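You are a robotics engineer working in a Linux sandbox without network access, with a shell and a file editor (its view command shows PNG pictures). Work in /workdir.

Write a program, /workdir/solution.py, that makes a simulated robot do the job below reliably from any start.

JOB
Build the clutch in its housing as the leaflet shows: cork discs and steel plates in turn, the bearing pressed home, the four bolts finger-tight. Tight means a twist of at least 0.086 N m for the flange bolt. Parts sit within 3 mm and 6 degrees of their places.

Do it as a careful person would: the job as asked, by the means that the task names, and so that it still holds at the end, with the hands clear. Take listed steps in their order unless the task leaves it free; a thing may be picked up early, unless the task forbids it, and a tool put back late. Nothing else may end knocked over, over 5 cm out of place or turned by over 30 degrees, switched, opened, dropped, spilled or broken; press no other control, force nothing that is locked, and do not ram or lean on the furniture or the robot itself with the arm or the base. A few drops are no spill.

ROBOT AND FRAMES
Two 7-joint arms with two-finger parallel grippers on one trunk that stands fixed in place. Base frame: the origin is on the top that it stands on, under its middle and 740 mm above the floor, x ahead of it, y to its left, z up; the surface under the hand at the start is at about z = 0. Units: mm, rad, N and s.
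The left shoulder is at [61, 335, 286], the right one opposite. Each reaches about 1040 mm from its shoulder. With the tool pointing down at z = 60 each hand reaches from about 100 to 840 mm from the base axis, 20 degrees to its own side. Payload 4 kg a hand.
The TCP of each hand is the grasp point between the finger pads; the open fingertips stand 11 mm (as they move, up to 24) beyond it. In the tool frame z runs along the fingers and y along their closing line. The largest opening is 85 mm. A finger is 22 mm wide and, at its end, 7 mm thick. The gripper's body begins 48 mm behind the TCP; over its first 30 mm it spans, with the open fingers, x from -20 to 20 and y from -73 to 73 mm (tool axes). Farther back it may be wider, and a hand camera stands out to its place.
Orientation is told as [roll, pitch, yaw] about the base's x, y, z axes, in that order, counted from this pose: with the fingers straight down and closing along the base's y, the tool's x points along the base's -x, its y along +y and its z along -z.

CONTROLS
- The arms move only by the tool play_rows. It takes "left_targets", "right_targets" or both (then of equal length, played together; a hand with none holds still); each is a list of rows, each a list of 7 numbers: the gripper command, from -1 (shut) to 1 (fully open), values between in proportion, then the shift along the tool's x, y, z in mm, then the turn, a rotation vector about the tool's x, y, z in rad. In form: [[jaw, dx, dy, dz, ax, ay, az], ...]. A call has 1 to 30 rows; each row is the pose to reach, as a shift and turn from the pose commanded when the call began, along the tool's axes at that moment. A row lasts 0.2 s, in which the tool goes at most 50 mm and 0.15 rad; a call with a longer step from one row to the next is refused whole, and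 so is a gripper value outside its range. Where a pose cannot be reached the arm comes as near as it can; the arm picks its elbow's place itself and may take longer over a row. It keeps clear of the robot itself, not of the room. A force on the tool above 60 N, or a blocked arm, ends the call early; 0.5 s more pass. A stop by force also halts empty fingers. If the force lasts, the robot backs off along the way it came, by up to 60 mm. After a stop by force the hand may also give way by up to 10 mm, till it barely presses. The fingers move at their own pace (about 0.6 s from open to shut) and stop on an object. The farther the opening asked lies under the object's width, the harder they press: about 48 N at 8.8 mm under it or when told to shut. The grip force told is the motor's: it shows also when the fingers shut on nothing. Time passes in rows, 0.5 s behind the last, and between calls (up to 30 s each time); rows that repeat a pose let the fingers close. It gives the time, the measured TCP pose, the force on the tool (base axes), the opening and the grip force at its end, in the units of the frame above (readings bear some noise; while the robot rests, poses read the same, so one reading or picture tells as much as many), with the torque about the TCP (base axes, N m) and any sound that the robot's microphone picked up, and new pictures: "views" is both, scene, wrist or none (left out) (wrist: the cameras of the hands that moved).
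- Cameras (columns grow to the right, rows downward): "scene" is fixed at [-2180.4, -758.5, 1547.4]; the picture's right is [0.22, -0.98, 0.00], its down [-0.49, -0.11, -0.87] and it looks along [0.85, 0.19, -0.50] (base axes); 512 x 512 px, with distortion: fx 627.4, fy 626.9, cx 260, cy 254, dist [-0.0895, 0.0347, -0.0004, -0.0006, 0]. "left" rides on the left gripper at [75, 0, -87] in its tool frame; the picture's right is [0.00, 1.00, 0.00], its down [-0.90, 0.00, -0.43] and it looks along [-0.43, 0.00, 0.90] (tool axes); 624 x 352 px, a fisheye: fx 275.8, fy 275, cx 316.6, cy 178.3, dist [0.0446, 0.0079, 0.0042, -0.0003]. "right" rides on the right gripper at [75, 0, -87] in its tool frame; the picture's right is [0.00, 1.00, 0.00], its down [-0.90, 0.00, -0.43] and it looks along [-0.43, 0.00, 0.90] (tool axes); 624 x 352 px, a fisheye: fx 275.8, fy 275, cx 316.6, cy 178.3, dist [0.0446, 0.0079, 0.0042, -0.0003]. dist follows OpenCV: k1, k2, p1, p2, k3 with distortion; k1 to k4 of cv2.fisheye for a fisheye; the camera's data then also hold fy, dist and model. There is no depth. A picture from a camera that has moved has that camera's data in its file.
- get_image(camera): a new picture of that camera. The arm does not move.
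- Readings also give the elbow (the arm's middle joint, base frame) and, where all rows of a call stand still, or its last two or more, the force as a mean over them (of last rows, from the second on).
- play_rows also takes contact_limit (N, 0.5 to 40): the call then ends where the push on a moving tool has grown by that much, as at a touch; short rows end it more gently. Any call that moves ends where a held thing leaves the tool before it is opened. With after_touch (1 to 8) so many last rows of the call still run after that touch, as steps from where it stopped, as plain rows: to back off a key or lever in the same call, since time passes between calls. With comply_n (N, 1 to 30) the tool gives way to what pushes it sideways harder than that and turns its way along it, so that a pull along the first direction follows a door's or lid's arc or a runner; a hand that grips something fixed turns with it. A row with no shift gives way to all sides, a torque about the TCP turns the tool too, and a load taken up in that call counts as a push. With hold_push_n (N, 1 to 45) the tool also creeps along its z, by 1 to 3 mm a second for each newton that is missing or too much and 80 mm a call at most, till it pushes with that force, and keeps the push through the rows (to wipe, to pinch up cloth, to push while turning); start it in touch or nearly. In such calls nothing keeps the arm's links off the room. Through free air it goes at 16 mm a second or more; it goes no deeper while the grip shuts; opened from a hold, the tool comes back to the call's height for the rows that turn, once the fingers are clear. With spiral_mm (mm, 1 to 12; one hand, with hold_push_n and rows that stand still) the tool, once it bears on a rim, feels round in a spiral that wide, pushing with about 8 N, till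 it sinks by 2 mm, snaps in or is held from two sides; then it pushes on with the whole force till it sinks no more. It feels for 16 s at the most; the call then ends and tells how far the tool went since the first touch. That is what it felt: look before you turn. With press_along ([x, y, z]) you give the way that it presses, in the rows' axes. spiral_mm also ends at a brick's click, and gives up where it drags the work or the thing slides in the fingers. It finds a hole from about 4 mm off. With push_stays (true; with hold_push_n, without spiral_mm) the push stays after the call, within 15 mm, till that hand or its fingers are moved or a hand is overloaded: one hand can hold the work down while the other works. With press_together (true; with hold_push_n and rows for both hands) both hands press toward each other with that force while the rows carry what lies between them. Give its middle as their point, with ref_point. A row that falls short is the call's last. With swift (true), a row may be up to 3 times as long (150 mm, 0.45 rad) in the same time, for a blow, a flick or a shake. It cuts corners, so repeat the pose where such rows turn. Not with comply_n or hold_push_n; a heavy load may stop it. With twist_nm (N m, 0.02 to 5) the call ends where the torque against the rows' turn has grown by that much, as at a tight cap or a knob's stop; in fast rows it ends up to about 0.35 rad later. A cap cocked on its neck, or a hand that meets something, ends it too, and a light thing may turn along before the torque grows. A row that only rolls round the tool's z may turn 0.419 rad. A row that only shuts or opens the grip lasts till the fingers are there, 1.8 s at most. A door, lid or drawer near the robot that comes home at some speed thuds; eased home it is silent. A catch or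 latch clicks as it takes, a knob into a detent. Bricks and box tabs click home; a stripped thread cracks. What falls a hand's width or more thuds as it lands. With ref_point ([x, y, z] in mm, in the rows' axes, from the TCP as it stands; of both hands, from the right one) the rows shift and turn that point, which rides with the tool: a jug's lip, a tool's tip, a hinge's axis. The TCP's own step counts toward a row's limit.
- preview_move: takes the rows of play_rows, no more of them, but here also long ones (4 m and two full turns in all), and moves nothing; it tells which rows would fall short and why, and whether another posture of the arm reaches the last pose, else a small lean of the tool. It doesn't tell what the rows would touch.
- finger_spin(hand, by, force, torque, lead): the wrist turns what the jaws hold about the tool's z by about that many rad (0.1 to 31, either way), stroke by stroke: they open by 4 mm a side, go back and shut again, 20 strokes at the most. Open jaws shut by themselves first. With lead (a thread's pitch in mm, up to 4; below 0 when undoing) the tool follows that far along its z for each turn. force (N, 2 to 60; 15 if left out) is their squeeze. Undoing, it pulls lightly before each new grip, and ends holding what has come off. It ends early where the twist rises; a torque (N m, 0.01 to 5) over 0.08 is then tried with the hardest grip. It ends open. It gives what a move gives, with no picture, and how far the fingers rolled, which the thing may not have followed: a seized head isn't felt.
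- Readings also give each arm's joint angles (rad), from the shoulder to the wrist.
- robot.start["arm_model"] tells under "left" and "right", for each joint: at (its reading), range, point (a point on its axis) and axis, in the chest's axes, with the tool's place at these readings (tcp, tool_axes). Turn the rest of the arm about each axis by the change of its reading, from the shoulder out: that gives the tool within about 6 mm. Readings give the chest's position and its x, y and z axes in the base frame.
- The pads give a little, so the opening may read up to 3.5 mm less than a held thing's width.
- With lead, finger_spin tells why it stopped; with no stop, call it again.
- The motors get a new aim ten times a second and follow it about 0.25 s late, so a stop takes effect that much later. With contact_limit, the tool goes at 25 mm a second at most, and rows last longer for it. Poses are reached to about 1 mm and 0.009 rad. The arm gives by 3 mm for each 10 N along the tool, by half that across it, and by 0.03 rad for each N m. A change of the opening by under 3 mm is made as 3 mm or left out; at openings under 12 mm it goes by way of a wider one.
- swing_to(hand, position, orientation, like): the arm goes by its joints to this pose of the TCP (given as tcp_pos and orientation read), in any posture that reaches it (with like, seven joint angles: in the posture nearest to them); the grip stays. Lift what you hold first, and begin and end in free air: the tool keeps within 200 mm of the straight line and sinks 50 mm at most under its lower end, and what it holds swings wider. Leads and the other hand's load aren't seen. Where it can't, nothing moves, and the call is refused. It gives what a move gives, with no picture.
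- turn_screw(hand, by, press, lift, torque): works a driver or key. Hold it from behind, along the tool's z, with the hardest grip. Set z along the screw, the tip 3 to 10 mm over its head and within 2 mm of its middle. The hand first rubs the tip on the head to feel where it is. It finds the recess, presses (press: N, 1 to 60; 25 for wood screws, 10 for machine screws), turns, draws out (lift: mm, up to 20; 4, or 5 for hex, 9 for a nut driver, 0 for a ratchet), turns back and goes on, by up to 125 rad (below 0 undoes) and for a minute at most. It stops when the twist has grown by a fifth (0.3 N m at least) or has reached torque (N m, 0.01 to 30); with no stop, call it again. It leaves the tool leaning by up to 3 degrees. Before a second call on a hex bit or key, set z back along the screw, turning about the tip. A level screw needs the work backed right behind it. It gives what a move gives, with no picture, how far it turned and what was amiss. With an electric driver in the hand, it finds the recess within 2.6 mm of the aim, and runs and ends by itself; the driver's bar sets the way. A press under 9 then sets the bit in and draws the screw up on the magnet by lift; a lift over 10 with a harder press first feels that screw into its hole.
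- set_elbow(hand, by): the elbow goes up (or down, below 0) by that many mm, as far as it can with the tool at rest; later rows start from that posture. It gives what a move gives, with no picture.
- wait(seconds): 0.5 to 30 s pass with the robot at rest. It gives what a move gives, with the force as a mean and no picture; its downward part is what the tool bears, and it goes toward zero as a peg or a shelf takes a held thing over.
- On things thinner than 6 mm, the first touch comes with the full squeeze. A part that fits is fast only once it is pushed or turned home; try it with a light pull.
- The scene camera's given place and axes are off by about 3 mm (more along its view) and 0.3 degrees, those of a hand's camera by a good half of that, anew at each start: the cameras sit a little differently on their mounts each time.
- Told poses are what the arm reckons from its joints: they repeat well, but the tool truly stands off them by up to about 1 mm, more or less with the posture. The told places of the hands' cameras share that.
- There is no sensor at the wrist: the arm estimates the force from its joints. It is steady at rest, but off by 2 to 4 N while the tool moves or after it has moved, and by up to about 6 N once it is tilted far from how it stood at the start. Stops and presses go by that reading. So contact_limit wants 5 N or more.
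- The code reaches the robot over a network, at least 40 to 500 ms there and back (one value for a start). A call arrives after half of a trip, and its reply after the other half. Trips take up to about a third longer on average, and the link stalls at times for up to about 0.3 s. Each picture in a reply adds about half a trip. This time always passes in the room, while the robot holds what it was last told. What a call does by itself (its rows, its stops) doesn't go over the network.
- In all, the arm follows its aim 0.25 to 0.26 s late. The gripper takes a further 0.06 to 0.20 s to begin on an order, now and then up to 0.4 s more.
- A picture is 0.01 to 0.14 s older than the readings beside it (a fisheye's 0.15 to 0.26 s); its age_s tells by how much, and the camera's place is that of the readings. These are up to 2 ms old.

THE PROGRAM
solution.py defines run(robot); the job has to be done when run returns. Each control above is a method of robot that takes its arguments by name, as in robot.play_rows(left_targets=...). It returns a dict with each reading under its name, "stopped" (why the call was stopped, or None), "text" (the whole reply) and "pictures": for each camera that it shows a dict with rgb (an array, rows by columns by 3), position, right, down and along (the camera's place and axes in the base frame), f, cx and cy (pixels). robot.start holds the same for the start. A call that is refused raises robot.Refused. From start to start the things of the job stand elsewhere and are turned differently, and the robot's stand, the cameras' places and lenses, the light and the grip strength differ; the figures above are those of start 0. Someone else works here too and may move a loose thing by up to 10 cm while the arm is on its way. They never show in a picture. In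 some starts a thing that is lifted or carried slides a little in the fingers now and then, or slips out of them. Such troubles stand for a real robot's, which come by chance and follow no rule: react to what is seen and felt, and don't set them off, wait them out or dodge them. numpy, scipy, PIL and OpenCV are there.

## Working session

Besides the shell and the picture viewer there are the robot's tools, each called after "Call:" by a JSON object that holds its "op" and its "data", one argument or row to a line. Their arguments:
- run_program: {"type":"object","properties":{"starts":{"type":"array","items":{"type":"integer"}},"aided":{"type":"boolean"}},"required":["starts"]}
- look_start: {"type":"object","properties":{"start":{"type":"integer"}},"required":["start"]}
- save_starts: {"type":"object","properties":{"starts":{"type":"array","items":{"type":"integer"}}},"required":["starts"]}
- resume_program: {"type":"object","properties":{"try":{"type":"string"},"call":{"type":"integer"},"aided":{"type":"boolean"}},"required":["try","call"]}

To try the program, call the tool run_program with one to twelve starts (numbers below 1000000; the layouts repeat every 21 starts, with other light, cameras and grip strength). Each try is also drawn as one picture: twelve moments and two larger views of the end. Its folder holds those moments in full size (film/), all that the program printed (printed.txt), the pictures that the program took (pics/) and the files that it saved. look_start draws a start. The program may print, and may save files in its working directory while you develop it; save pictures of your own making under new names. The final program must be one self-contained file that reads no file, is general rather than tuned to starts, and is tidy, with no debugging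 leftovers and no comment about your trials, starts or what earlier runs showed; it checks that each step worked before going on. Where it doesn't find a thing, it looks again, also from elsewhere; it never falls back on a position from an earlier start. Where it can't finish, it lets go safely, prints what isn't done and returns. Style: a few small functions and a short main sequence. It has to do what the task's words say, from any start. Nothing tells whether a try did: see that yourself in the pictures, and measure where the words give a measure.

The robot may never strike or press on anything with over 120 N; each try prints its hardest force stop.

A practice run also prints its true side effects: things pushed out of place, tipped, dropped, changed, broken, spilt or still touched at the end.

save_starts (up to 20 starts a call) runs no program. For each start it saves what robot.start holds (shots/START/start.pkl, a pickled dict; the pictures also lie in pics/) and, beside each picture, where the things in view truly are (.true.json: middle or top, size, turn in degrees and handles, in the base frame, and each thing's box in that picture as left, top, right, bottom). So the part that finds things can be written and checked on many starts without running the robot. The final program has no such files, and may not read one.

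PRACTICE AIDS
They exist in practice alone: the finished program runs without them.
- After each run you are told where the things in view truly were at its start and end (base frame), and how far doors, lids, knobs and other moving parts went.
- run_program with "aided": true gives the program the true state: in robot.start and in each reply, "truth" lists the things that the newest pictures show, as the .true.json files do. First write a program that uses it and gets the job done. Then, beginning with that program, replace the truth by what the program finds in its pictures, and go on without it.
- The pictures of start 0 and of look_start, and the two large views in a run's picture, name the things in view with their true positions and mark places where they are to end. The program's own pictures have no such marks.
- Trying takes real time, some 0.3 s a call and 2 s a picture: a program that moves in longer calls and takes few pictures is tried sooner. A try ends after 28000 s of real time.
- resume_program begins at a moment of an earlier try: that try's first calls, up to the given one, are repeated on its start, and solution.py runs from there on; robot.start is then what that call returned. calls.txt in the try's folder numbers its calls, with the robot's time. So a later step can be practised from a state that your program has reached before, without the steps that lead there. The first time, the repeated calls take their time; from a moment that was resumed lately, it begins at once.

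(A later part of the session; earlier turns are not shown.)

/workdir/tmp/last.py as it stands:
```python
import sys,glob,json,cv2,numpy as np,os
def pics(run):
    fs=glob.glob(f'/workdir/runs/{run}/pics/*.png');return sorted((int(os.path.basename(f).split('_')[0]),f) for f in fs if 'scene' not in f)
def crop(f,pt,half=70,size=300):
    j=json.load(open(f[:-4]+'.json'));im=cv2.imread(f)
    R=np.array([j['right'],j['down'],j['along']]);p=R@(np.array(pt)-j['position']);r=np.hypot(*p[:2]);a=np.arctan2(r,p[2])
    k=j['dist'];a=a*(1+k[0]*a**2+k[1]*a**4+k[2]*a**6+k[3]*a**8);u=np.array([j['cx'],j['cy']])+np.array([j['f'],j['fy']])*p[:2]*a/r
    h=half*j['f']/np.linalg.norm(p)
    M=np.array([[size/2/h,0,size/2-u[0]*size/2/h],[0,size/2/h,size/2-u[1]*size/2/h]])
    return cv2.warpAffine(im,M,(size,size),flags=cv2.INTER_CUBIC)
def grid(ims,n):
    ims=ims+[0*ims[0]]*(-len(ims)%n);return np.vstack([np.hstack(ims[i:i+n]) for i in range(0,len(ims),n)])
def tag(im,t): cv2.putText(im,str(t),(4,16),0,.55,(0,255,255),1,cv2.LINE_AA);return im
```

Call:
{"op": "run_program", "data": {
  "starts": [1071,1073,1074,1076,1080,1082,1084,1086,1088,1089,1090,1091]
}}

```text
start 1071: the program ran to its end; ended at 3687 s after 1608 calls; force stops 0; side effects: none; picture: runs/037_start1071/film.png
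truly, at the start (base frame, mm): thrust washer middle [368.0, 175.0, 18.0], turned -90.0 degrees; clutch centre middle [370.0, -248.0, 27.0], turned -97.0 degrees; cork disc middle [196.0, -85.0, 14.0], turned -78.0 degrees; plain steel plate middle [205.0, -411.0, 13.0], turned -82.0 degrees; cork disc middle [196.0, 65.0, 14.0], turned -60.0 degrees; plain steel plate middle [207.0, -561.0, 13.0], turned -68.0 degrees; cork disc middle [346.0, -85.0, 14.0], turned -42.0 degrees; plain steel plate middle [355.0, -409.0, 13.0], turned -54.0 degrees; cork disc middle [346.0, 65.0, 14.0], turned -24.0 degrees; spring plate middle [93.0, -513.0, 9.0], turned -134.0 degrees; lifter pin middle [198.0, -561.0, 7.0], turned 105.0 degrees; green spring middle [287.0, 243.0, 12.0], turned 49.0 degrees; green spring middle [245.0, 239.0, 12.0], turned 136.0 degrees; green spring middle [81.0, -45.0, 12.0], turned -151.0 degrees; green spring middle [-10.0, 204.0, 12.0], turned -14.0 degrees; release bearing middle [433.0, -705.0, 5.0], turned -156.0 degrees
truly, at the end (base frame, mm): clutch centre middle [226.0, -250.0, 65.0], turned -90.0 degrees; cork disc middle [226.0, -250.0, 59.0], turned 45.0 degrees; spring plate middle [226.0, -250.0, 69.0], turned 90.0 degrees; lifter pin middle [226.0, -250.0, 81.0], turned -100.0 degrees; green spring middle [209.0, -268.0, 80.0], turned 80.0 degrees; green spring middle [243.0, -267.0, 80.0], turned 169.0 degrees; green spring middle [243.0, -233.0, 80.0], turned -91.0 degrees; green spring middle [209.0, -233.0, 80.0], turned 117.0 degrees; release bearing middle [226.0, -250.0, 76.0], turned -110.0 degrees; flange bolt middle [209.0, -233.0, 90.0], turned -28.0 degrees; flange bolt middle [209.0, -267.0, 90.0], turned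 -161.0 degrees; flange bolt middle [243.0, -267.0, 90.0], turned 157.0 degrees; flange bolt middle [243.0, -233.0, 90.0], turned -62.0 degrees; disc rest middle [271.0, -12.0, 6.0], turned -90.0 degrees; plate rest middle [281.0, -482.0, 6.0], turned -89.0 degrees; bolt board middle [256.0, -675.0, 10.0], turned 0.0 degrees
Trying again: the spring slipped out
Trying again: the spring slipped out
The clutch is built.

start 1073: the program ran to its end; ended at 3656 s after 1615 calls; force stops 0; side effects: none; picture: runs/037_start1073/film.png
truly, at the start (base frame, mm): thrust washer middle [411.0, 132.0, 18.0], turned -93.0 degrees; clutch centre middle [413.0, -302.0, 27.0], turned -90.0 degrees; cork disc middle [246.0, -135.0, 14.0], turned -78.0 degrees; plain steel plate middle [248.0, -460.0, 13.0], turned -80.0 degrees; cork disc middle [246.0, 15.0, 14.0], turned -60.0 degrees; plain steel plate middle [254.0, -610.0, 13.0], turned -66.0 degrees; cork disc middle [396.0, -135.0, 14.0], turned -42.0 degrees; plain steel plate middle [397.0, -454.0, 13.0], turned -52.0 degrees; cork disc middle [396.0, 15.0, 14.0], turned -24.0 degrees; spring plate middle [167.0, -494.0, 17.0], turned -87.0 degrees; lifter pin middle [309.0, -637.0, 10.0], turned 27.0 degrees; green spring middle [411.0, 225.0, 12.0], turned -125.0 degrees; green spring middle [339.0, 204.0, 12.0], turned -108.0 degrees; green spring middle [581.0, -49.0, 12.0], turned -64.0 degrees; green spring middle [50.0, 201.0, 12.0], turned -53.0 degrees; release bearing middle [474.0, -625.0, 5.0], turned 64.0 degrees
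truly, at the end (base frame, mm): cork disc middle [276.0, -300.0, 59.0], turned 0.0 degrees; spring plate middle [276.0, -300.0, 69.0], turned -89.0 degrees; lifter pin middle [276.0, -300.0, 81.0], turned -169.0 degrees; green spring middle [259.0, -283.0, 80.0], turned 155.0 degrees; green spring middle [294.0, -316.0, 80.0], turned -47.0 degrees; green spring middle [293.0, -282.0, 80.0], turned -49.0 degrees; green spring middle [260.0, -317.0, 80.0], turned 133.0 degrees; release bearing middle [276.0, -300.0, 76.0], turned -38.0 degrees; flange bolt middle [294.0, -317.0, 90.0], turned 173.0 degrees; flange bolt middle [258.0, -283.0, 90.0], turned 84.0 degrees; flange bolt middle [293.0, -282.0, 90.0], turned -98.0 degrees; flange bolt middle [259.0, -318.0, 90.0], turned 177.0 degrees; disc rest middle [321.0, -62.0, 6.0], turned -90.0 degrees; plate rest middle [326.0, -530.0, 6.0], turned -87.0 degrees; bolt board middle [306.0, -725.0, 10.0], turned 0.0 degrees; peg board middle [316.0, 136.0, 8.0], turned 177.0 degrees
The clutch is built.

start 1074: the program ran to its end; ended at 3199 s after 1376 calls; force stops 0; side effects: none; picture: runs/037_start1074/film.png
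truly, at the start (base frame, mm): thrust washer middle [414.0, 427.0, 18.0], turned -90.0 degrees; clutch centre middle [448.0, -17.0, 27.0], turned -90.0 degrees; cork disc middle [246.0, 165.0, 14.0], turned -78.0 degrees; plain steel plate middle [236.0, -169.0, 13.0], turned -84.0 degrees; cork disc middle [246.0, 315.0, 14.0], turned -60.0 degrees; plain steel plate middle [234.0, -319.0, 13.0], turned -70.0 degrees; cork disc middle [396.0, 165.0, 14.0], turned -42.0 degrees; plain steel plate middle [385.0, -171.0, 13.0], turned -56.0 degrees; cork disc middle [396.0, 315.0, 14.0], turned -24.0 degrees; spring plate middle [463.0, -220.0, 17.0], turned -130.0 degrees; lifter pin middle [484.0, -508.0, 9.0], turned -150.0 degrees; green spring middle [117.0, 111.0, 12.0], turned -18.0 degrees; green spring middle [581.0, 436.0, 12.0], turned -27.0 degrees; green spring middle [117.0, 457.0, 12.0], turned 115.0 degrees; green spring middle [509.0, 278.0, 12.0], turned 162.0 degrees; release bearing middle [472.0, -350.0, 5.0], turned 41.0 degrees
truly, at the end (base frame, mm): cork disc middle [276.0, 0.0, 59.0], turned -91.0 degrees; spring plate middle [276.0, 0.0, 69.0], turned -180.0 degrees; lifter pin middle [276.0, 0.0, 81.0], turned -63.0 degrees; green spring middle [259.0, 16.0, 80.0], turned -16.0 degrees; green spring middle [293.0, -17.0, 80.0], turned -10.0 degrees; green spring middle [259.0, -17.0, 80.0], turned -136.0 degrees; green spring middle [292.0, 17.0, 80.0], turned 115.0 degrees; release bearing middle [276.0, 0.0, 76.0], turned 48.0 degrees; flange bolt middle [259.0, -17.0, 90.0], turned -155.0 degrees; flange bolt middle [293.0, 17.0, 90.0], turned -53.0 degrees; flange bolt middle [259.0, 17.0, 90.0], turned 38.0 degrees; flange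 bolt middle [293.0, -17.0, 90.0], turned 162.0 degrees; plate rest middle [310.0, -243.0, 6.0], turned -91.0 degrees; disc rest middle [321.0, 238.0, 6.0], turned -90.0 degrees; bolt board middle [306.0, -425.0, 10.0], turned 0.0 degrees; leaflet middle [667.0, 4.0, 133.0], turned -90.0 degrees
Trying again: the fingers missed the flange bolt
The clutch is built.

start 1076: the program ran to its end; ended at 3688 s after 1707 calls; force stops 0; side effects: none; picture: runs/037_start1076/film.png
truly, at the start (base frame, mm): thrust washer middle [390.0, 541.0, 18.0], turned -96.0 degrees; clutch centre middle [468.0, 86.0, 27.0], turned 84.0 degrees; cork disc middle [246.0, 265.0, 14.0], turned -78.0 degrees; plain steel plate middle [246.0, -65.0, 13.0], turned -83.0 degrees; cork disc middle [246.0, 415.0, 14.0], turned -60.0 degrees; plain steel plate middle [246.0, -215.0, 13.0], turned -69.0 degrees; cork disc middle [396.0, 265.0, 14.0], turned -42.0 degrees; plain steel plate middle [396.0, -65.0, 13.0], turned -55.0 degrees; cork disc middle [396.0, 415.0, 14.0], turned -24.0 degrees; spring plate middle [374.0, -76.0, 23.0], turned -108.0 degrees; lifter pin middle [274.0, -101.0, 23.0], turned -53.0 degrees; green spring middle [295.0, 555.0, 20.0], turned -174.0 degrees; green spring middle [126.0, 558.0, 12.0], turned 1.0 degrees; green spring middle [535.0, 361.0, 12.0], turned -102.0 degrees; green spring middle [203.0, 656.0, 12.0], turned -152.0 degrees; release bearing middle [514.0, -264.0, 5.0], turned -163.0 degrees
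truly, at the end (base frame, mm): cork disc middle [276.0, 100.0, 59.0], turned 0.0 degrees; cork disc middle [276.0, 100.0, 54.0], turned 135.0 degrees; spring plate middle [276.0, 100.0, 69.0], turned -91.0 degrees; lifter pin middle [276.0, 100.0, 81.0], turned -59.0 degrees; green spring middle [259.0, 83.0, 80.0], turned -172.0 degrees; green spring middle [259.0, 117.0, 80.0], turned -159.0 degrees; green spring middle [293.0, 117.0, 80.0], turned 85.0 degrees; release bearing middle [276.0, 100.0, 76.0], turned 174.0 degrees; flange bolt middle [294.0, 117.0, 90.0], turned 12.0 degrees; flange bolt middle [293.0, 82.0, 90.0], turned -97.0 degrees; flange bolt middle [259.0, 118.0, 90.0], turned -119.0 degrees; flange bolt middle [258.0, 83.0, 90.0], turned 125.0 degrees; plate rest middle [321.0, -138.0, 6.0], turned -90.0 degrees; disc rest middle [321.0, 337.0, 6.0], turned -90.0 degrees; bolt board middle [306.0, -325.0, 10.0], turned 0.0 degrees; peg board middle [297.0, 551.0, 8.0], turned 174.0 degrees
Trying again: the fingers met something beside the spring
Trying again: the flange bolt slipped out
Trying again: the flange bolt slipped out
Trying again: the flange bolt slipped out
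Trying again: the flange bolt slipped out
Trying again: the flange bolt slipped out
The clutch is built.

start 1080: the program ran to its end; ended at 3453 s after 1449 calls; force stops 0; side effects: none; picture: runs/037_start1080/film.png
truly, at the start (base frame, mm): thrust washer middle [400.0, 149.0, 18.0], turned -87.0 degrees; clutch centre middle [427.0, -314.0, 27.0], turned -72.0 degrees; cork disc middle [246.0, -135.0, 14.0], turned -78.0 degrees; plain steel plate middle [253.0, -466.0, 13.0], turned -86.0 degrees; cork disc middle [246.0, 15.0, 14.0], turned -60.0 degrees; plain steel plate middle [245.0, -615.0, 13.0], turned -72.0 degrees; cork disc middle [396.0, -135.0, 14.0], turned -42.0 degrees; plain steel plate middle [403.0, -474.0, 13.0], turned -58.0 degrees; cork disc middle [396.0, 15.0, 14.0], turned -24.0 degrees; spring plate middle [277.0, -482.0, 23.0], turned 133.0 degrees; lifter pin middle [312.0, -753.0, 9.0], turned 81.0 degrees; green spring middle [532.0, 96.0, 12.0], turned -144.0 degrees; green spring middle [173.0, 229.0, 12.0], turned -126.0 degrees; green spring middle [535.0, 16.0, 12.0], turned -75.0 degrees; green spring middle [62.0, 93.0, 12.0], turned 10.0 degrees; release bearing middle [490.0, -588.0, 5.0], turned -70.0 degrees
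truly, at the end (base frame, mm): clutch centre middle [276.0, -300.0, 65.0], turned -90.0 degrees; cork disc middle [276.0, -300.0, 59.0], turned -90.0 degrees; spring plate middle [276.0, -300.0, 69.0], turned -90.0 degrees; lifter pin middle [276.0, -300.0, 81.0], turned 36.0 degrees; green spring middle [258.0, -284.0, 80.0], turned -125.0 degrees; green spring middle [293.0, -283.0, 80.0], turned 99.0 degrees; green spring middle [293.0, -317.0, 80.0], turned -115.0 degrees; green spring middle [259.0, -317.0, 80.0], turned -43.0 degrees; release bearing middle [276.0, -300.0, 76.0], turned 95.0 degrees; flange bolt middle [293.0, -283.0, 90.0], turned -157.0 degrees; flange bolt middle [293.0, -317.0, 90.0], turned -58.0 degrees; flange bolt middle [259.0, -317.0, 90.0], turned -165.0 degrees; flange bolt middle [259.0, -283.0, 90.0], turned -147.0 degrees; disc rest middle [321.0, -62.0, 6.0], turned -90.0 degrees; plate rest middle [324.0, -543.0, 6.0], turned -93.0 degrees; leaflet middle [634.0, -254.0, 133.0], turned -88.0 degrees
Trying again: the bearing is no longer there
Trying again: the spring slipped out
The clutch is built.

start 1082: the program ran to its end; ended at 3266 s after 1343 calls; force stops 0; side effects: none; picture: runs/037_start1082/film.png
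truly, at the start (base frame, mm): thrust washer middle [442.0, 341.0, 18.0], turned -91.0 degrees; clutch centre middle [434.0, -95.0, 27.0], turned -91.0 degrees; cork disc middle [246.0, 65.0, 14.0], turned -78.0 degrees; plain steel plate middle [248.0, -262.0, 13.0], turned -79.0 degrees; cork disc middle [246.0, 215.0, 14.0], turned -60.0 degrees; plain steel plate middle [259.0, -413.0, 13.0], turned -65.0 degrees; cork disc middle [396.0, 65.0, 14.0], turned -42.0 degrees; plain steel plate middle [400.0, -252.0, 13.0], turned -49.0 degrees; cork disc middle [396.0, 215.0, 14.0], turned -24.0 degrees; spring plate middle [346.0, -311.0, 20.0], turned 120.0 degrees; lifter pin middle [466.0, -289.0, 9.0], turned 66.0 degrees; green spring middle [113.0, 416.0, 12.0], turned 107.0 degrees; green spring middle [236.0, 410.0, 12.0], turned -77.0 degrees; green spring middle [-1.0, 224.0, 12.0], turned -161.0 degrees; green spring middle [503.0, 357.0, 8.0], turned -91.0 degrees; release bearing middle [356.0, -603.0, 5.0], turned -179.0 degrees
truly, at the end (base frame, mm): clutch centre middle [276.0, -100.0, 65.0], turned 1.0 degrees; cork disc middle [276.0, -100.0, 59.0], turned -180.0 degrees; spring plate middle [276.0, -100.0, 69.0], turned 91.0 degrees; lifter pin middle [275.0, -100.0, 81.0], turned 87.0 degrees; green spring middle [259.0, -84.0, 80.0], turned 31.0 degrees; green spring middle [293.0, -117.0, 80.0], turned -75.0 degrees; green spring middle [293.0, -83.0, 80.0], turned -93.0 degrees; green spring middle [260.0, -117.0, 80.0], turned 58.0 degrees; release bearing middle [276.0, -100.0, 76.0], turned -157.0 degrees; flange bolt middle [259.0, -118.0, 90.0], turned -141.0 degrees; flange bolt middle [258.0, -83.0, 90.0], turned 77.0 degrees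; flange bolt middle [294.0, -117.0, 90.0], turned -146.0 degrees; flange bolt middle [293.0, -82.0, 90.0], turned -142.0 degrees; plate rest middle [329.0, -327.0, 6.0], turned -87.0 degrees; disc rest middle [321.0, 138.0, 6.0], turned -90.0 degrees; bolt board middle [306.0, -525.0, 10.0], turned 0.0 degrees
Trying again: the clutch centre slipped out
The clutch is built.

start 1084: the program ran to its end; ended at 3305 s after 1387 calls; force stops 0; side effects: none; picture: runs/037_start1084/film.png
truly, at the start (base frame, mm): thrust washer middle [418.0, 425.0, 18.0], turned -90.0 degrees; clutch centre middle [484.0, 0.0, 27.0], turned -81.0 degrees; cork disc middle [246.0, 165.0, 14.0], turned -78.0 degrees; plain steel plate middle [271.0, -163.0, 13.0], turned -84.0 degrees; cork disc middle [246.0, 315.0, 14.0], turned -60.0 degrees; plain steel plate middle [269.0, -313.0, 13.0], turned -70.0 degrees; cork disc middle [396.0, 165.0, 14.0], turned -42.0 degrees; plain steel plate middle [421.0, -165.0, 13.0], turned -56.0 degrees; cork disc middle [396.0, 315.0, 14.0], turned -24.0 degrees; spring plate middle [292.0, -225.0, 23.0], turned -55.0 degrees; lifter pin middle [570.0, -250.0, 9.0], turned 70.0 degrees; green spring middle [262.0, 480.0, 12.0], turned 19.0 degrees; green spring middle [226.0, 541.0, 12.0], turned 88.0 degrees; green spring middle [180.0, 469.0, 12.0], turned -68.0 degrees; green spring middle [515.0, 269.0, 12.0], turned -133.0 degrees; release bearing middle [540.0, -441.0, 5.0], turned -6.0 degrees
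truly, at the end (base frame, mm): clutch centre middle [276.0, 0.0, 65.0], turned -180.0 degrees; cork disc middle [276.0, 0.0, 59.0], turned -90.0 degrees; cork disc middle [276.0, 0.0, 54.0], turned -135.0 degrees; cork disc middle [276.0, 0.0, 49.0], turned -45.0 degrees; cork disc middle [276.0, 0.0, 44.0], turned 0.0 degrees; spring plate middle [276.0, 0.0, 69.0], turned -90.0 degrees; lifter pin middle [276.0, -1.0, 81.0], turned 168.0 degrees; green spring middle [293.0, -17.0, 80.0], turned 21.0 degrees; green spring middle [260.0, -17.0, 80.0], turned -3.0 degrees; green spring middle [259.0, 17.0, 80.0], turned -171.0 degrees; green spring middle [293.0, 17.0, 80.0], turned -165.0 degrees; release bearing middle [276.0, 0.0, 76.0], turned 9.0 degrees; flange bolt middle [259.0, 17.0, 90.0], turned -49.0 degrees; flange bolt middle [259.0, -17.0, 90.0], turned -162.0 degrees; flange bolt middle [293.0, -17.0, 90.0], turned -141.0 degrees; flange bolt middle [293.0, 17.0, 90.0], turned -133.0 degrees
Trying again: the bearing is no longer there
Trying again: the flange bolt is no longer there
The clutch is built.

start 1086: the program ran to its end; ended at 3217 s after 1303 calls; force stops 0; side effects: none; picture: runs/037_start1086/film.png
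truly, at the start (base frame, mm): thrust washer middle [418.0, 225.0, 18.0], turned -90.0 degrees; clutch centre middle [424.0, -199.0, 27.0], turned -81.0 degrees; cork disc middle [246.0, -35.0, 14.0], turned -78.0 degrees; plain steel plate middle [246.0, -365.0, 13.0], turned -83.0 degrees; cork disc middle [246.0, 115.0, 14.0], turned -60.0 degrees; plain steel plate middle [246.0, -515.0, 13.0], turned -69.0 degrees; cork disc middle [396.0, -35.0, 14.0], turned -42.0 degrees; plain steel plate middle [396.0, -365.0, 13.0], turned -55.0 degrees; cork disc middle [396.0, 115.0, 14.0], turned -24.0 degrees; spring plate middle [251.0, -722.0, 9.0], turned -83.0 degrees; lifter pin middle [459.0, -530.0, 9.0], turned -142.0 degrees; green spring middle [517.0, 183.0, 12.0], turned -140.0 degrees; green spring middle [43.0, 74.0, 12.0], turned -170.0 degrees; green spring middle [285.0, 354.0, 12.0], turned -122.0 degrees; green spring middle [107.0, 140.0, 12.0], turned 5.0 degrees; release bearing middle [345.0, -686.0, 5.0], turned 30.0 degrees
truly, at the end (base frame, mm): clutch centre middle [276.0, -200.0, 65.0], turned -91.0 degrees; cork disc middle [276.0, -200.0, 59.0], turned -90.0 degrees; spring plate middle [276.0, -200.0, 69.0], turned 90.0 degrees; lifter pin middle [276.0, -200.0, 81.0], turned -98.0 degrees; green spring middle [293.0, -183.0, 80.0], turned 151.0 degrees; green spring middle [293.0, -217.0, 80.0], turned 110.0 degrees; green spring middle [259.0, -183.0, 80.0], turned -99.0 degrees; release bearing middle [276.0, -200.0, 76.0], turned 99.0 degrees; flange bolt middle [258.0, -217.0, 90.0], turned -169.0 degrees; flange bolt middle [293.0, -218.0, 90.0], turned 161.0 degrees; flange bolt middle [293.0, -183.0, 90.0], turned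 73.0 degrees; flange bolt middle [259.0, -182.0, 90.0], turned -26.0 degrees; plate rest middle [322.0, -435.0, 6.0], turned -90.0 degrees; disc rest middle [321.0, 38.0, 6.0], turned -90.0 degrees; bolt board middle [306.0, -625.0, 10.0], turned 0.0 degrees; leaflet middle [639.0, -231.0, 133.0], turned -88.0 degrees
The clutch is built.

start 1088: the program ran to its end; ended at 3905 s after 1728 calls; force stops 0; side effects: none; picture: runs/037_start1088/film.png
truly, at the start (base frame, mm): thrust washer middle [418.0, 425.0, 18.0], turned -90.0 degrees; clutch centre middle [438.0, 8.0, 27.0], turned -88.0 degrees; cork disc middle [246.0, 165.0, 14.0], turned -78.0 degrees; plain steel plate middle [276.0, -159.0, 13.0], turned -83.0 degrees; cork disc middle [246.0, 315.0, 14.0], turned -60.0 degrees; plain steel plate middle [276.0, -309.0, 13.0], turned -69.0 degrees; cork disc middle [396.0, 165.0, 14.0], turned -42.0 degrees; plain steel plate middle [426.0, -159.0, 13.0], turned -55.0 degrees; cork disc middle [396.0, 315.0, 14.0], turned -24.0 degrees; spring plate middle [242.0, -129.0, 22.0], turned 29.0 degrees; lifter pin middle [527.0, -207.0, 9.0], turned -147.0 degrees; green spring middle [65.0, 439.0, 12.0], turned 84.0 degrees; green spring middle [170.0, 525.0, 12.0], turned -136.0 degrees; green spring middle [339.0, 527.0, 12.0], turned -137.0 degrees; green spring middle [548.0, 282.0, 12.0], turned -123.0 degrees; release bearing middle [527.0, -108.0, 5.0], turned 178.0 degrees
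truly, at the end (base frame, mm): clutch centre middle [276.0, 0.0, 65.0], turned -88.0 degrees; cork disc middle [276.0, 0.0, 59.0], turned -90.0 degrees; cork disc middle [276.0, 0.0, 54.0], turned -135.0 degrees; cork disc middle [276.0, 0.0, 49.0], turned -45.0 degrees; cork disc middle [276.0, 0.0, 44.0], turned -179.0 degrees; spring plate middle [276.0, 0.0, 69.0], turned 91.0 degrees; lifter pin middle [276.0, 0.0, 81.0], turned -154.0 degrees; green spring middle [259.0, -19.0, 80.0], turned 89.0 degrees; green spring middle [294.0, -17.0, 80.0], turned -178.0 degrees; green spring middle [293.0, 18.0, 80.0], turned 134.0 degrees; green spring middle [259.0, 16.0, 80.0], turned 138.0 degrees; release bearing middle [276.0, 0.0, 76.0], turned -152.0 degrees; flange bolt middle [259.0, -18.0, 90.0], turned -145.0 degrees; flange bolt middle [294.0, -17.0, 90.0], turned 134.0 degrees; flange bolt middle [258.0, 17.0, 90.0], turned -115.0 degrees; flange bolt middle [293.0, 18.0, 90.0], turned -58.0 degrees
Trying again: the spring is no longer there
Trying again: the flange bolt slipped out
Trying again: the flange bolt slipped out
Trying again: no grasp was found for the flange bolt
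Trying again: the flange bolt slipped out
Trying again: the flange bolt slipped out
Trying again: no grasp was found for the flange bolt
Trying again: no grasp was found for the flange bolt
Trying again: no grasp was found for the flange bolt
Trying again: no grasp was found for the flange bolt
Trying again: no grasp was found for the flange bolt
Trying again: the flange bolt is no longer there
Trying again: the right arm fell short
The clutch is built.

start 1089: the program ran to its end; ended at 4171 s after 1659 calls; force stops 0; side effects: none; picture: runs/037_start1089/film.png
truly, at the start (base frame, mm): thrust washer middle [424.0, 278.0, 18.0], turned -93.0 degrees; clutch centre middle [391.0, -152.0, 27.0], turned 174.0 degrees; cork disc middle [196.0, 15.0, 14.0], turned -78.0 degrees; plain steel plate middle [196.0, -315.0, 13.0], turned -83.0 degrees; cork disc middle [196.0, 165.0, 14.0], turned -60.0 degrees; plain steel plate middle [196.0, -465.0, 13.0], turned -69.0 degrees; cork disc middle [346.0, 15.0, 14.0], turned -42.0 degrees; plain steel plate middle [345.0, -315.0, 13.0], turned -55.0 degrees; cork disc middle [346.0, 165.0, 14.0], turned -24.0 degrees; spring plate middle [419.0, -336.0, 18.0], turned -134.0 degrees; lifter pin middle [496.0, -546.0, 9.0], turned -89.0 degrees; green spring middle [383.0, 382.0, 12.0], turned -162.0 degrees; green spring middle [227.0, 413.0, 12.0], turned -95.0 degrees; green spring middle [7.0, 124.0, 12.0], turned -90.0 degrees; green spring middle [199.0, 354.0, 12.0], turned 117.0 degrees; release bearing middle [93.0, -409.0, 5.0], turned -4.0 degrees
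truly, at the end (base frame, mm): cork disc middle [226.0, -150.0, 59.0], turned -135.0 degrees; spring plate middle [226.0, -150.0, 69.0], turned -91.0 degrees; lifter pin middle [226.0, -150.0, 81.0], turned -43.0 degrees; green spring middle [209.0, -167.0, 80.0], turned 55.0 degrees; green spring middle [244.0, -167.0, 80.0], turned -43.0 degrees; green spring middle [243.0, -132.0, 80.0], turned -98.0 degrees; green spring middle [209.0, -133.0, 80.0], turned 164.0 degrees; release bearing middle [226.0, -150.0, 76.0], turned -76.0 degrees; flange bolt middle [209.0, -133.0, 90.0], turned 47.0 degrees; flange bolt middle [243.0, -133.0, 90.0], turned -151.0 degrees; flange bolt middle [209.0, -167.0, 90.0], turned 103.0 degrees; flange bolt middle [243.0, -167.0, 90.0], turned -14.0 degrees; disc rest middle [271.0, 88.0, 6.0], turned -90.0 degrees; plate rest middle [272.0, -385.0, 6.0], turned -90.0 degrees; bolt board middle [256.0, -575.0, 10.0], turned 0.0 degrees; peg board middle [329.0, 283.0, 8.0], turned 177.0 degrees
Trying again: the fingers missed the flange bolt
Trying again: the right arm fell short
The clutch is built.

start 1090: the program ran to its end; ended at 4631 s after 1771 calls; force stops 0; side effects: none; picture: runs/037_start1090/film.png
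truly, at the start (base frame, mm): thrust washer middle [418.0, 225.0, 18.0], turned -90.0 degrees; clutch centre middle [411.0, -199.0, 27.0], turned 89.0 degrees; cork disc middle [246.0, -35.0, 14.0], turned -78.0 degrees; plain steel plate middle [244.0, -361.0, 13.0], turned -88.0 degrees; cork disc middle [246.0, 115.0, 14.0], turned -60.0 degrees; plain steel plate middle [230.0, -510.0, 13.0], turned -74.0 degrees; cork disc middle [396.0, -35.0, 14.0], turned -42.0 degrees; plain steel plate middle [394.0, -375.0, 13.0], turned -60.0 degrees; cork disc middle [396.0, 115.0, 14.0], turned -24.0 degrees; spring plate middle [297.0, -408.0, 23.0], turned 99.0 degrees; lifter pin middle [103.0, -497.0, 9.0], turned -39.0 degrees; green spring middle [569.0, 207.0, 12.0], turned 151.0 degrees; green spring middle [165.0, 266.0, 12.0], turned -166.0 degrees; green spring middle [205.0, 329.0, 12.0], turned 144.0 degrees; green spring middle [325.0, 294.0, 12.0], turned -8.0 degrees; release bearing middle [236.0, -697.0, 5.0], turned -126.0 degrees
truly, at the end (base frame, mm): clutch centre middle [276.0, -200.0, 65.0], turned 88.0 degrees; cork disc middle [276.0, -200.0, 59.0], turned -91.0 degrees; spring plate middle [276.0, -200.0, 69.0], turned -2.0 degrees; lifter pin middle [276.0, -200.0, 81.0], turned 102.0 degrees; green spring middle [293.0, -217.0, 80.0], turned 79.0 degrees; green spring middle [259.0, -217.0, 80.0], turned -140.0 degrees; green spring middle [293.0, -183.0, 80.0], turned 76.0 degrees; green spring middle [260.0, -182.0, 80.0], turned -7.0 degrees; release bearing middle [276.0, -200.0, 76.0], turned -62.0 degrees; flange bolt middle [294.0, -183.0, 90.0], turned 67.0 degrees; flange bolt middle [259.0, -182.0, 90.0], turned 26.0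 degrees; flange bolt middle [258.0, -217.0, 90.0], turned -173.0 degrees; flange bolt middle [293.0, -218.0, 90.0], turned 179.0 degrees; disc rest middle [321.0, 35.0, 6.0], turned -90.0 degrees; plate rest middle [313.0, -437.0, 6.0], turned -96.0 degrees; leaflet middle [638.0, -111.0, 133.0], turned -86.0 degrees
Trying again: the lifter pin is no longer there
The clutch is built.

start 1091: the program ran to its end; ended at 3085 s after 1363 calls; force stops 0; side effects: none; picture: runs/037_start1091/film.png
truly, at the start (base frame, mm): thrust washer middle [465.0, 251.0, 18.0], turned -87.0 degrees; clutch centre middle [467.0, -196.0, 27.0], turned 97.0 degrees; cork disc middle [246.0, -35.0, 14.0], turned -78.0 degrees; plain steel plate middle [246.0, -365.0, 13.0], turned -83.0 degrees; cork disc middle [246.0, 115.0, 14.0], turned -60.0 degrees; plain steel plate middle [246.0, -515.0, 13.0], turned -69.0 degrees; cork disc middle [396.0, -35.0, 14.0], turned -42.0 degrees; plain steel plate middle [396.0, -365.0, 13.0], turned -55.0 degrees; cork disc middle [396.0, 115.0, 14.0], turned -24.0 degrees; spring plate middle [378.0, -386.0, 23.0], turned 67.0 degrees; green spring middle [120.0, 256.0, 12.0], turned -134.0 degrees; green spring middle [368.0, 338.0, 12.0], turned -157.0 degrees; green spring middle [521.0, 43.0, 12.0], turned -85.0 degrees; release bearing middle [497.0, -588.0, 5.0], turned 153.0 degrees; flange bolt middle [588.0, -610.0, 10.0], turned -159.0 degrees; flange bolt middle [273.0, -728.0, 10.0], turned 43.0 degrees
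truly, at the end (base frame, mm): clutch centre middle [276.0, -200.0, 65.0], turned 89.0 degrees; cork disc middle [276.0, -200.0, 59.0], turned -45.0 degrees; spring plate middle [276.0, -200.0, 69.0], turned -1.0 degrees; lifter pin middle [276.0, -200.0, 81.0], turned -32.0 degrees; green spring middle [259.0, -217.0, 80.0], turned -47.0 degrees; green spring middle [259.0, -183.0, 80.0], turned 102.0 degrees; green spring middle [293.0, -183.0, 80.0], turned 12.0 degrees; green spring middle [294.0, -217.0, 80.0], turned -95.0 degrees; release bearing middle [276.0, -200.0, 76.0], turned 168.0 degrees; flange bolt middle [259.0, -182.0, 90.0], turned 22.0 degrees; flange bolt middle [293.0, -218.0, 90.0], turned 168.0 degrees; flange bolt middle [258.0, -217.0, 90.0], turned 155.0 degrees; flange bolt middle [294.0, -183.0, 90.0], turned -152.0 degrees; plate rest middle [322.0, -435.0, 6.0], turned -90.0 degrees; disc rest middle [321.0, 38.0, 6.0], turned -90.0 degrees; bolt board middle [306.0, -625.0, 10.0], turned 0.0 degrees
The clutch is built.
```

```bash
cd /workdir; cmp solution.py old/main_037.py && cmp solution.py runs/037_start1091/solution.py && echo same; cat tmp/ver.py; cd tmp; python3 ver.py a.png 037_start1071 037_start1073 037_start1074 037_start1076 037_start1080 037_start1082; python3 ver.py b.png 037_start1084 037_start1086 037_start1088 037_start1089 037_start1090 037_start1091; ls -la a.png b.png
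```

```text
same
# montage for checking a run by eye: washer seated, stack from the side, end state
import sys,re
from last import *
def housing(run,P):
    best=None
    for x in (226,276):
        for y in range(-300,101,50):
            s=0
            for n,f in P[-3:]:
                c=crop(f,(x,y,85),30,60).astype(int);s+=((c[...,2]>c[...,0]+40)&(c[...,1]>c[...,0]+25)).sum()+((c[...,1]>c[...,0]+12)&(c[...,1]>c[...,2]+12)).sum()
            if best is None or s>best[0]: best=s,x,y
    return best[1:]
def info(f,pt):
    j=json.load(open(f[:-4]+'.json'));d=np.array(pt)-j['position'];return np.linalg.norm(d),np.degrees(np.arccos(d@j['along']/np.linalg.norm(d))),np.hypot(*d[:2])
rows=[]
for run in sys.argv[2:]:
    P=pics(run);x,y=housing(run,P)
    near=[(n,f) for n,f in P if info(f,(x,y,60))[0]<270 and info(f,(x,y,60))[1]<35]
    def gold(f):
        c=crop(f,(x,y,38),24,60).astype(int);return ((c[...,2]>c[...,0]+40)&(c[...,1]>c[...,0]+25)).sum()
    w=max([p for p in near[:22] if info(p[1],(x,y,38))[0]>160],key=lambda p:gold(p[1]))
    side=max(near[-40:],key=lambda p:info(p[1],(x,y,50))[2])
    rows+=[tag(crop(w[1],(x,y,40),70,250),run[9:]+' washer'),tag(crop(side[1],(x,y,55),70,250),'side'),tag(crop(near[-1][1],(x,y,85),60,250),'end')]
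cv2.imwrite(sys.argv[1],grid(rows,6))
-rw-r--r-- 1 agent agent 1681830 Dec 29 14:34 a.png
-rw-r--r-- 1 agent agent 1640469 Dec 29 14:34 b.png/workdir/tmp/ver.py:14: RuntimeWarning: invalid value encountered in arccos
  j=json.load(open(f[:-4]+'.json'));d=np.array(pt)-j['position'];return np.linalg.norm(d),np.degrees(np.arccos(d@j['along']/np.linalg.norm(d))),np.hypot(*d[:2])
/workdir/tmp/ver.py:14: RuntimeWarning: invalid value encountered in arccos
  j=json.load(open(f[:-4]+'.json'));d=np.array(pt)-j['position'];return np.linalg.norm(d),np.degrees(np.arccos(d@j['along']/np.linalg.norm(d))),np.hypot(*d[:2])
```

View /workdir/tmp/a.png

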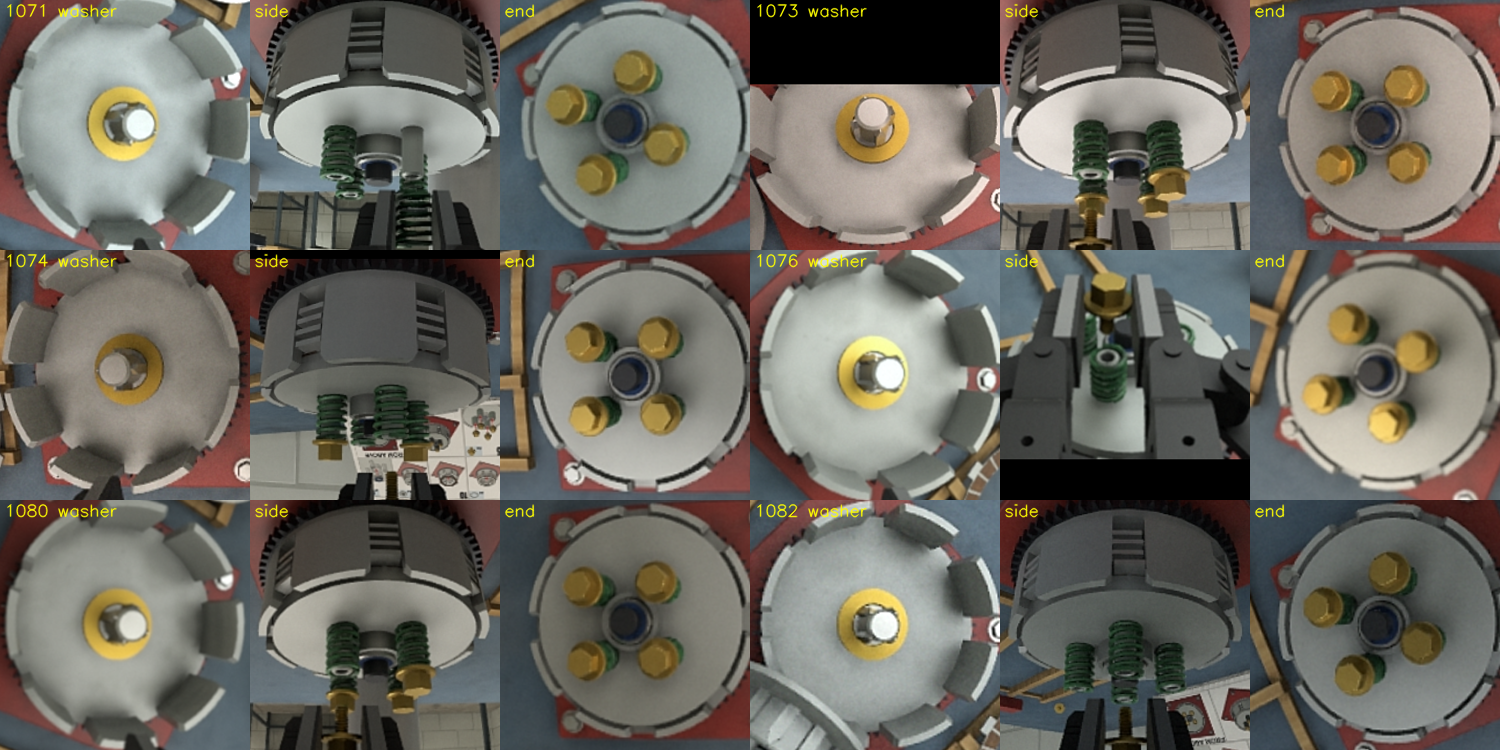

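View /workdir/tmp/b.png

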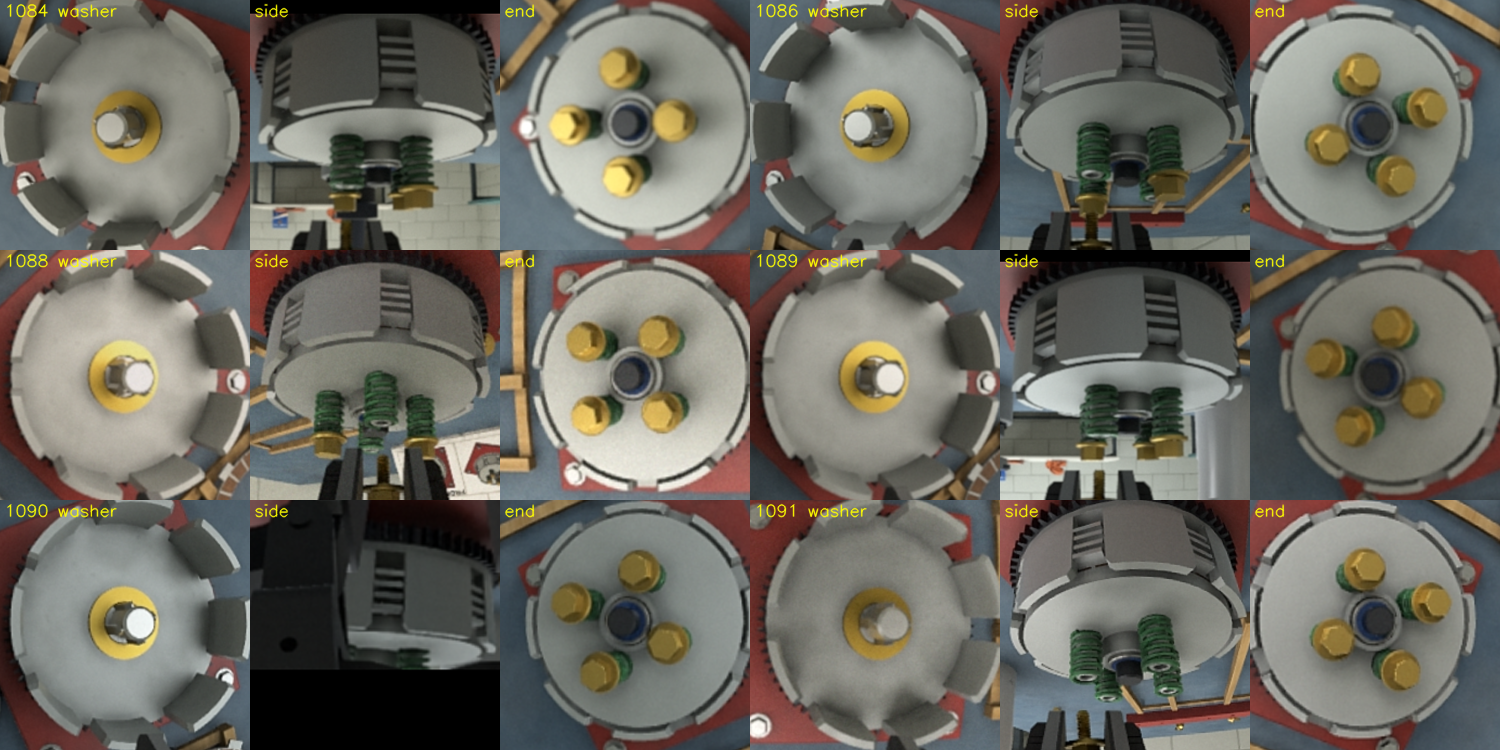

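```bash
cd /workdir; cat runs/037_start*/printed.txt | sort | uniq -c | sort -rn; echo; grep -nE "^(import|from) " solution.py; echo; grep -niE "open\(|pickle|truth|imwrite|imread|np\.(load|save)|workdir|debug|todo:|trial|start [0-9]" solution.py; echo; grep -n "print(" solution.py; awk 'length>120' solution.py | wc -l; head -22 solution.py; grep -c finger_spin runs/037_start*/calls.txt; grep finger_spin runs/037_start1091/calls.txt | head -7 | cut -c1-260
```

```text
     12 The clutch is built.
      9 Trying again: the flange bolt slipped out
      6 Trying again: no grasp was found for the flange bolt
      3 Trying again: the spring slipped out
      2 Trying again: the right arm fell short
      2 Trying again: the flange bolt is no longer there
      2 Trying again: the fingers missed the flange bolt
      2 Trying again: the bearing is no longer there
      1 Trying again: the spring is no longer there
      1 Trying again: the lifter pin is no longer there
      1 Trying again: the fingers met something beside the spring
      1 Trying again: the clutch centre slipped out

7:from bisect import bisect_left
8:from contextlib import suppress
9:from dataclasses import dataclass
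10:from functools import cache, cached_property
11:from itertools import islice, product
12:from operator import itemgetter
14:import cv2
15:import numpy as np
16:from numpy import cos, pi, radians, sin
17:from numpy.linalg import inv, norm
18:from scipy import ndimage
19:from scipy.spatial.transform import Rotation


1622:            print(f'Trying again: {trouble}')
1646:        print(f'Stopped: {trouble}')
1648:    print(f"Not done: {', '.join(step.kind.name for step in todo)}." if todo else 'The clutch is built.')
0
"""Builds the clutch in its housing, step by step as the leaflet shows.

Poses are 4 x 4 matrices in the base frame, in mm. Each part is found by its colour in the hand
cameras' pictures, measured by fitting its edges, carried with a grasp that suits both ends of the
way, and looked at again once it is in.
"""
from bisect import bisect_left
from contextlib import suppress
from dataclasses import dataclass
from functools import cache, cached_property
from itertools import islice, product
from operator import itemgetter

import cv2
import numpy as np
from numpy import cos, pi, radians, sin
from numpy.linalg import inv, norm
from scipy import ndimage
from scipy.spatial.transform import Rotation

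UP = np.array([0.0, 0.0, 1.0])
first = itemgetter(0)
runs/037_start1071/calls.txt:31
runs/037_start1073/calls.txt:26
runs/037_start1074/calls.txt:41
runs/037_start1076/calls.txt:31
runs/037_start1080/calls.txt:31
runs/037_start1082/calls.txt:28
runs/037_start1084/calls.txt:33
runs/037_start1086/calls.txt:31
runs/037_start1088/calls.txt:24
runs/037_start1089/calls.txt:33
runs/037_start1090/calls.txt:44
runs/037_start1091/calls.txt:36
1040 1684.3 s finger_spin
1042 1736.7 s finger_spin
1044 1805.0 s finger_spin
1047 1822.7 s finger_spin
1049 1837.9 s finger_spin
1051 1853.1 s finger_spin
1055 1868.8 s finger_spin
```

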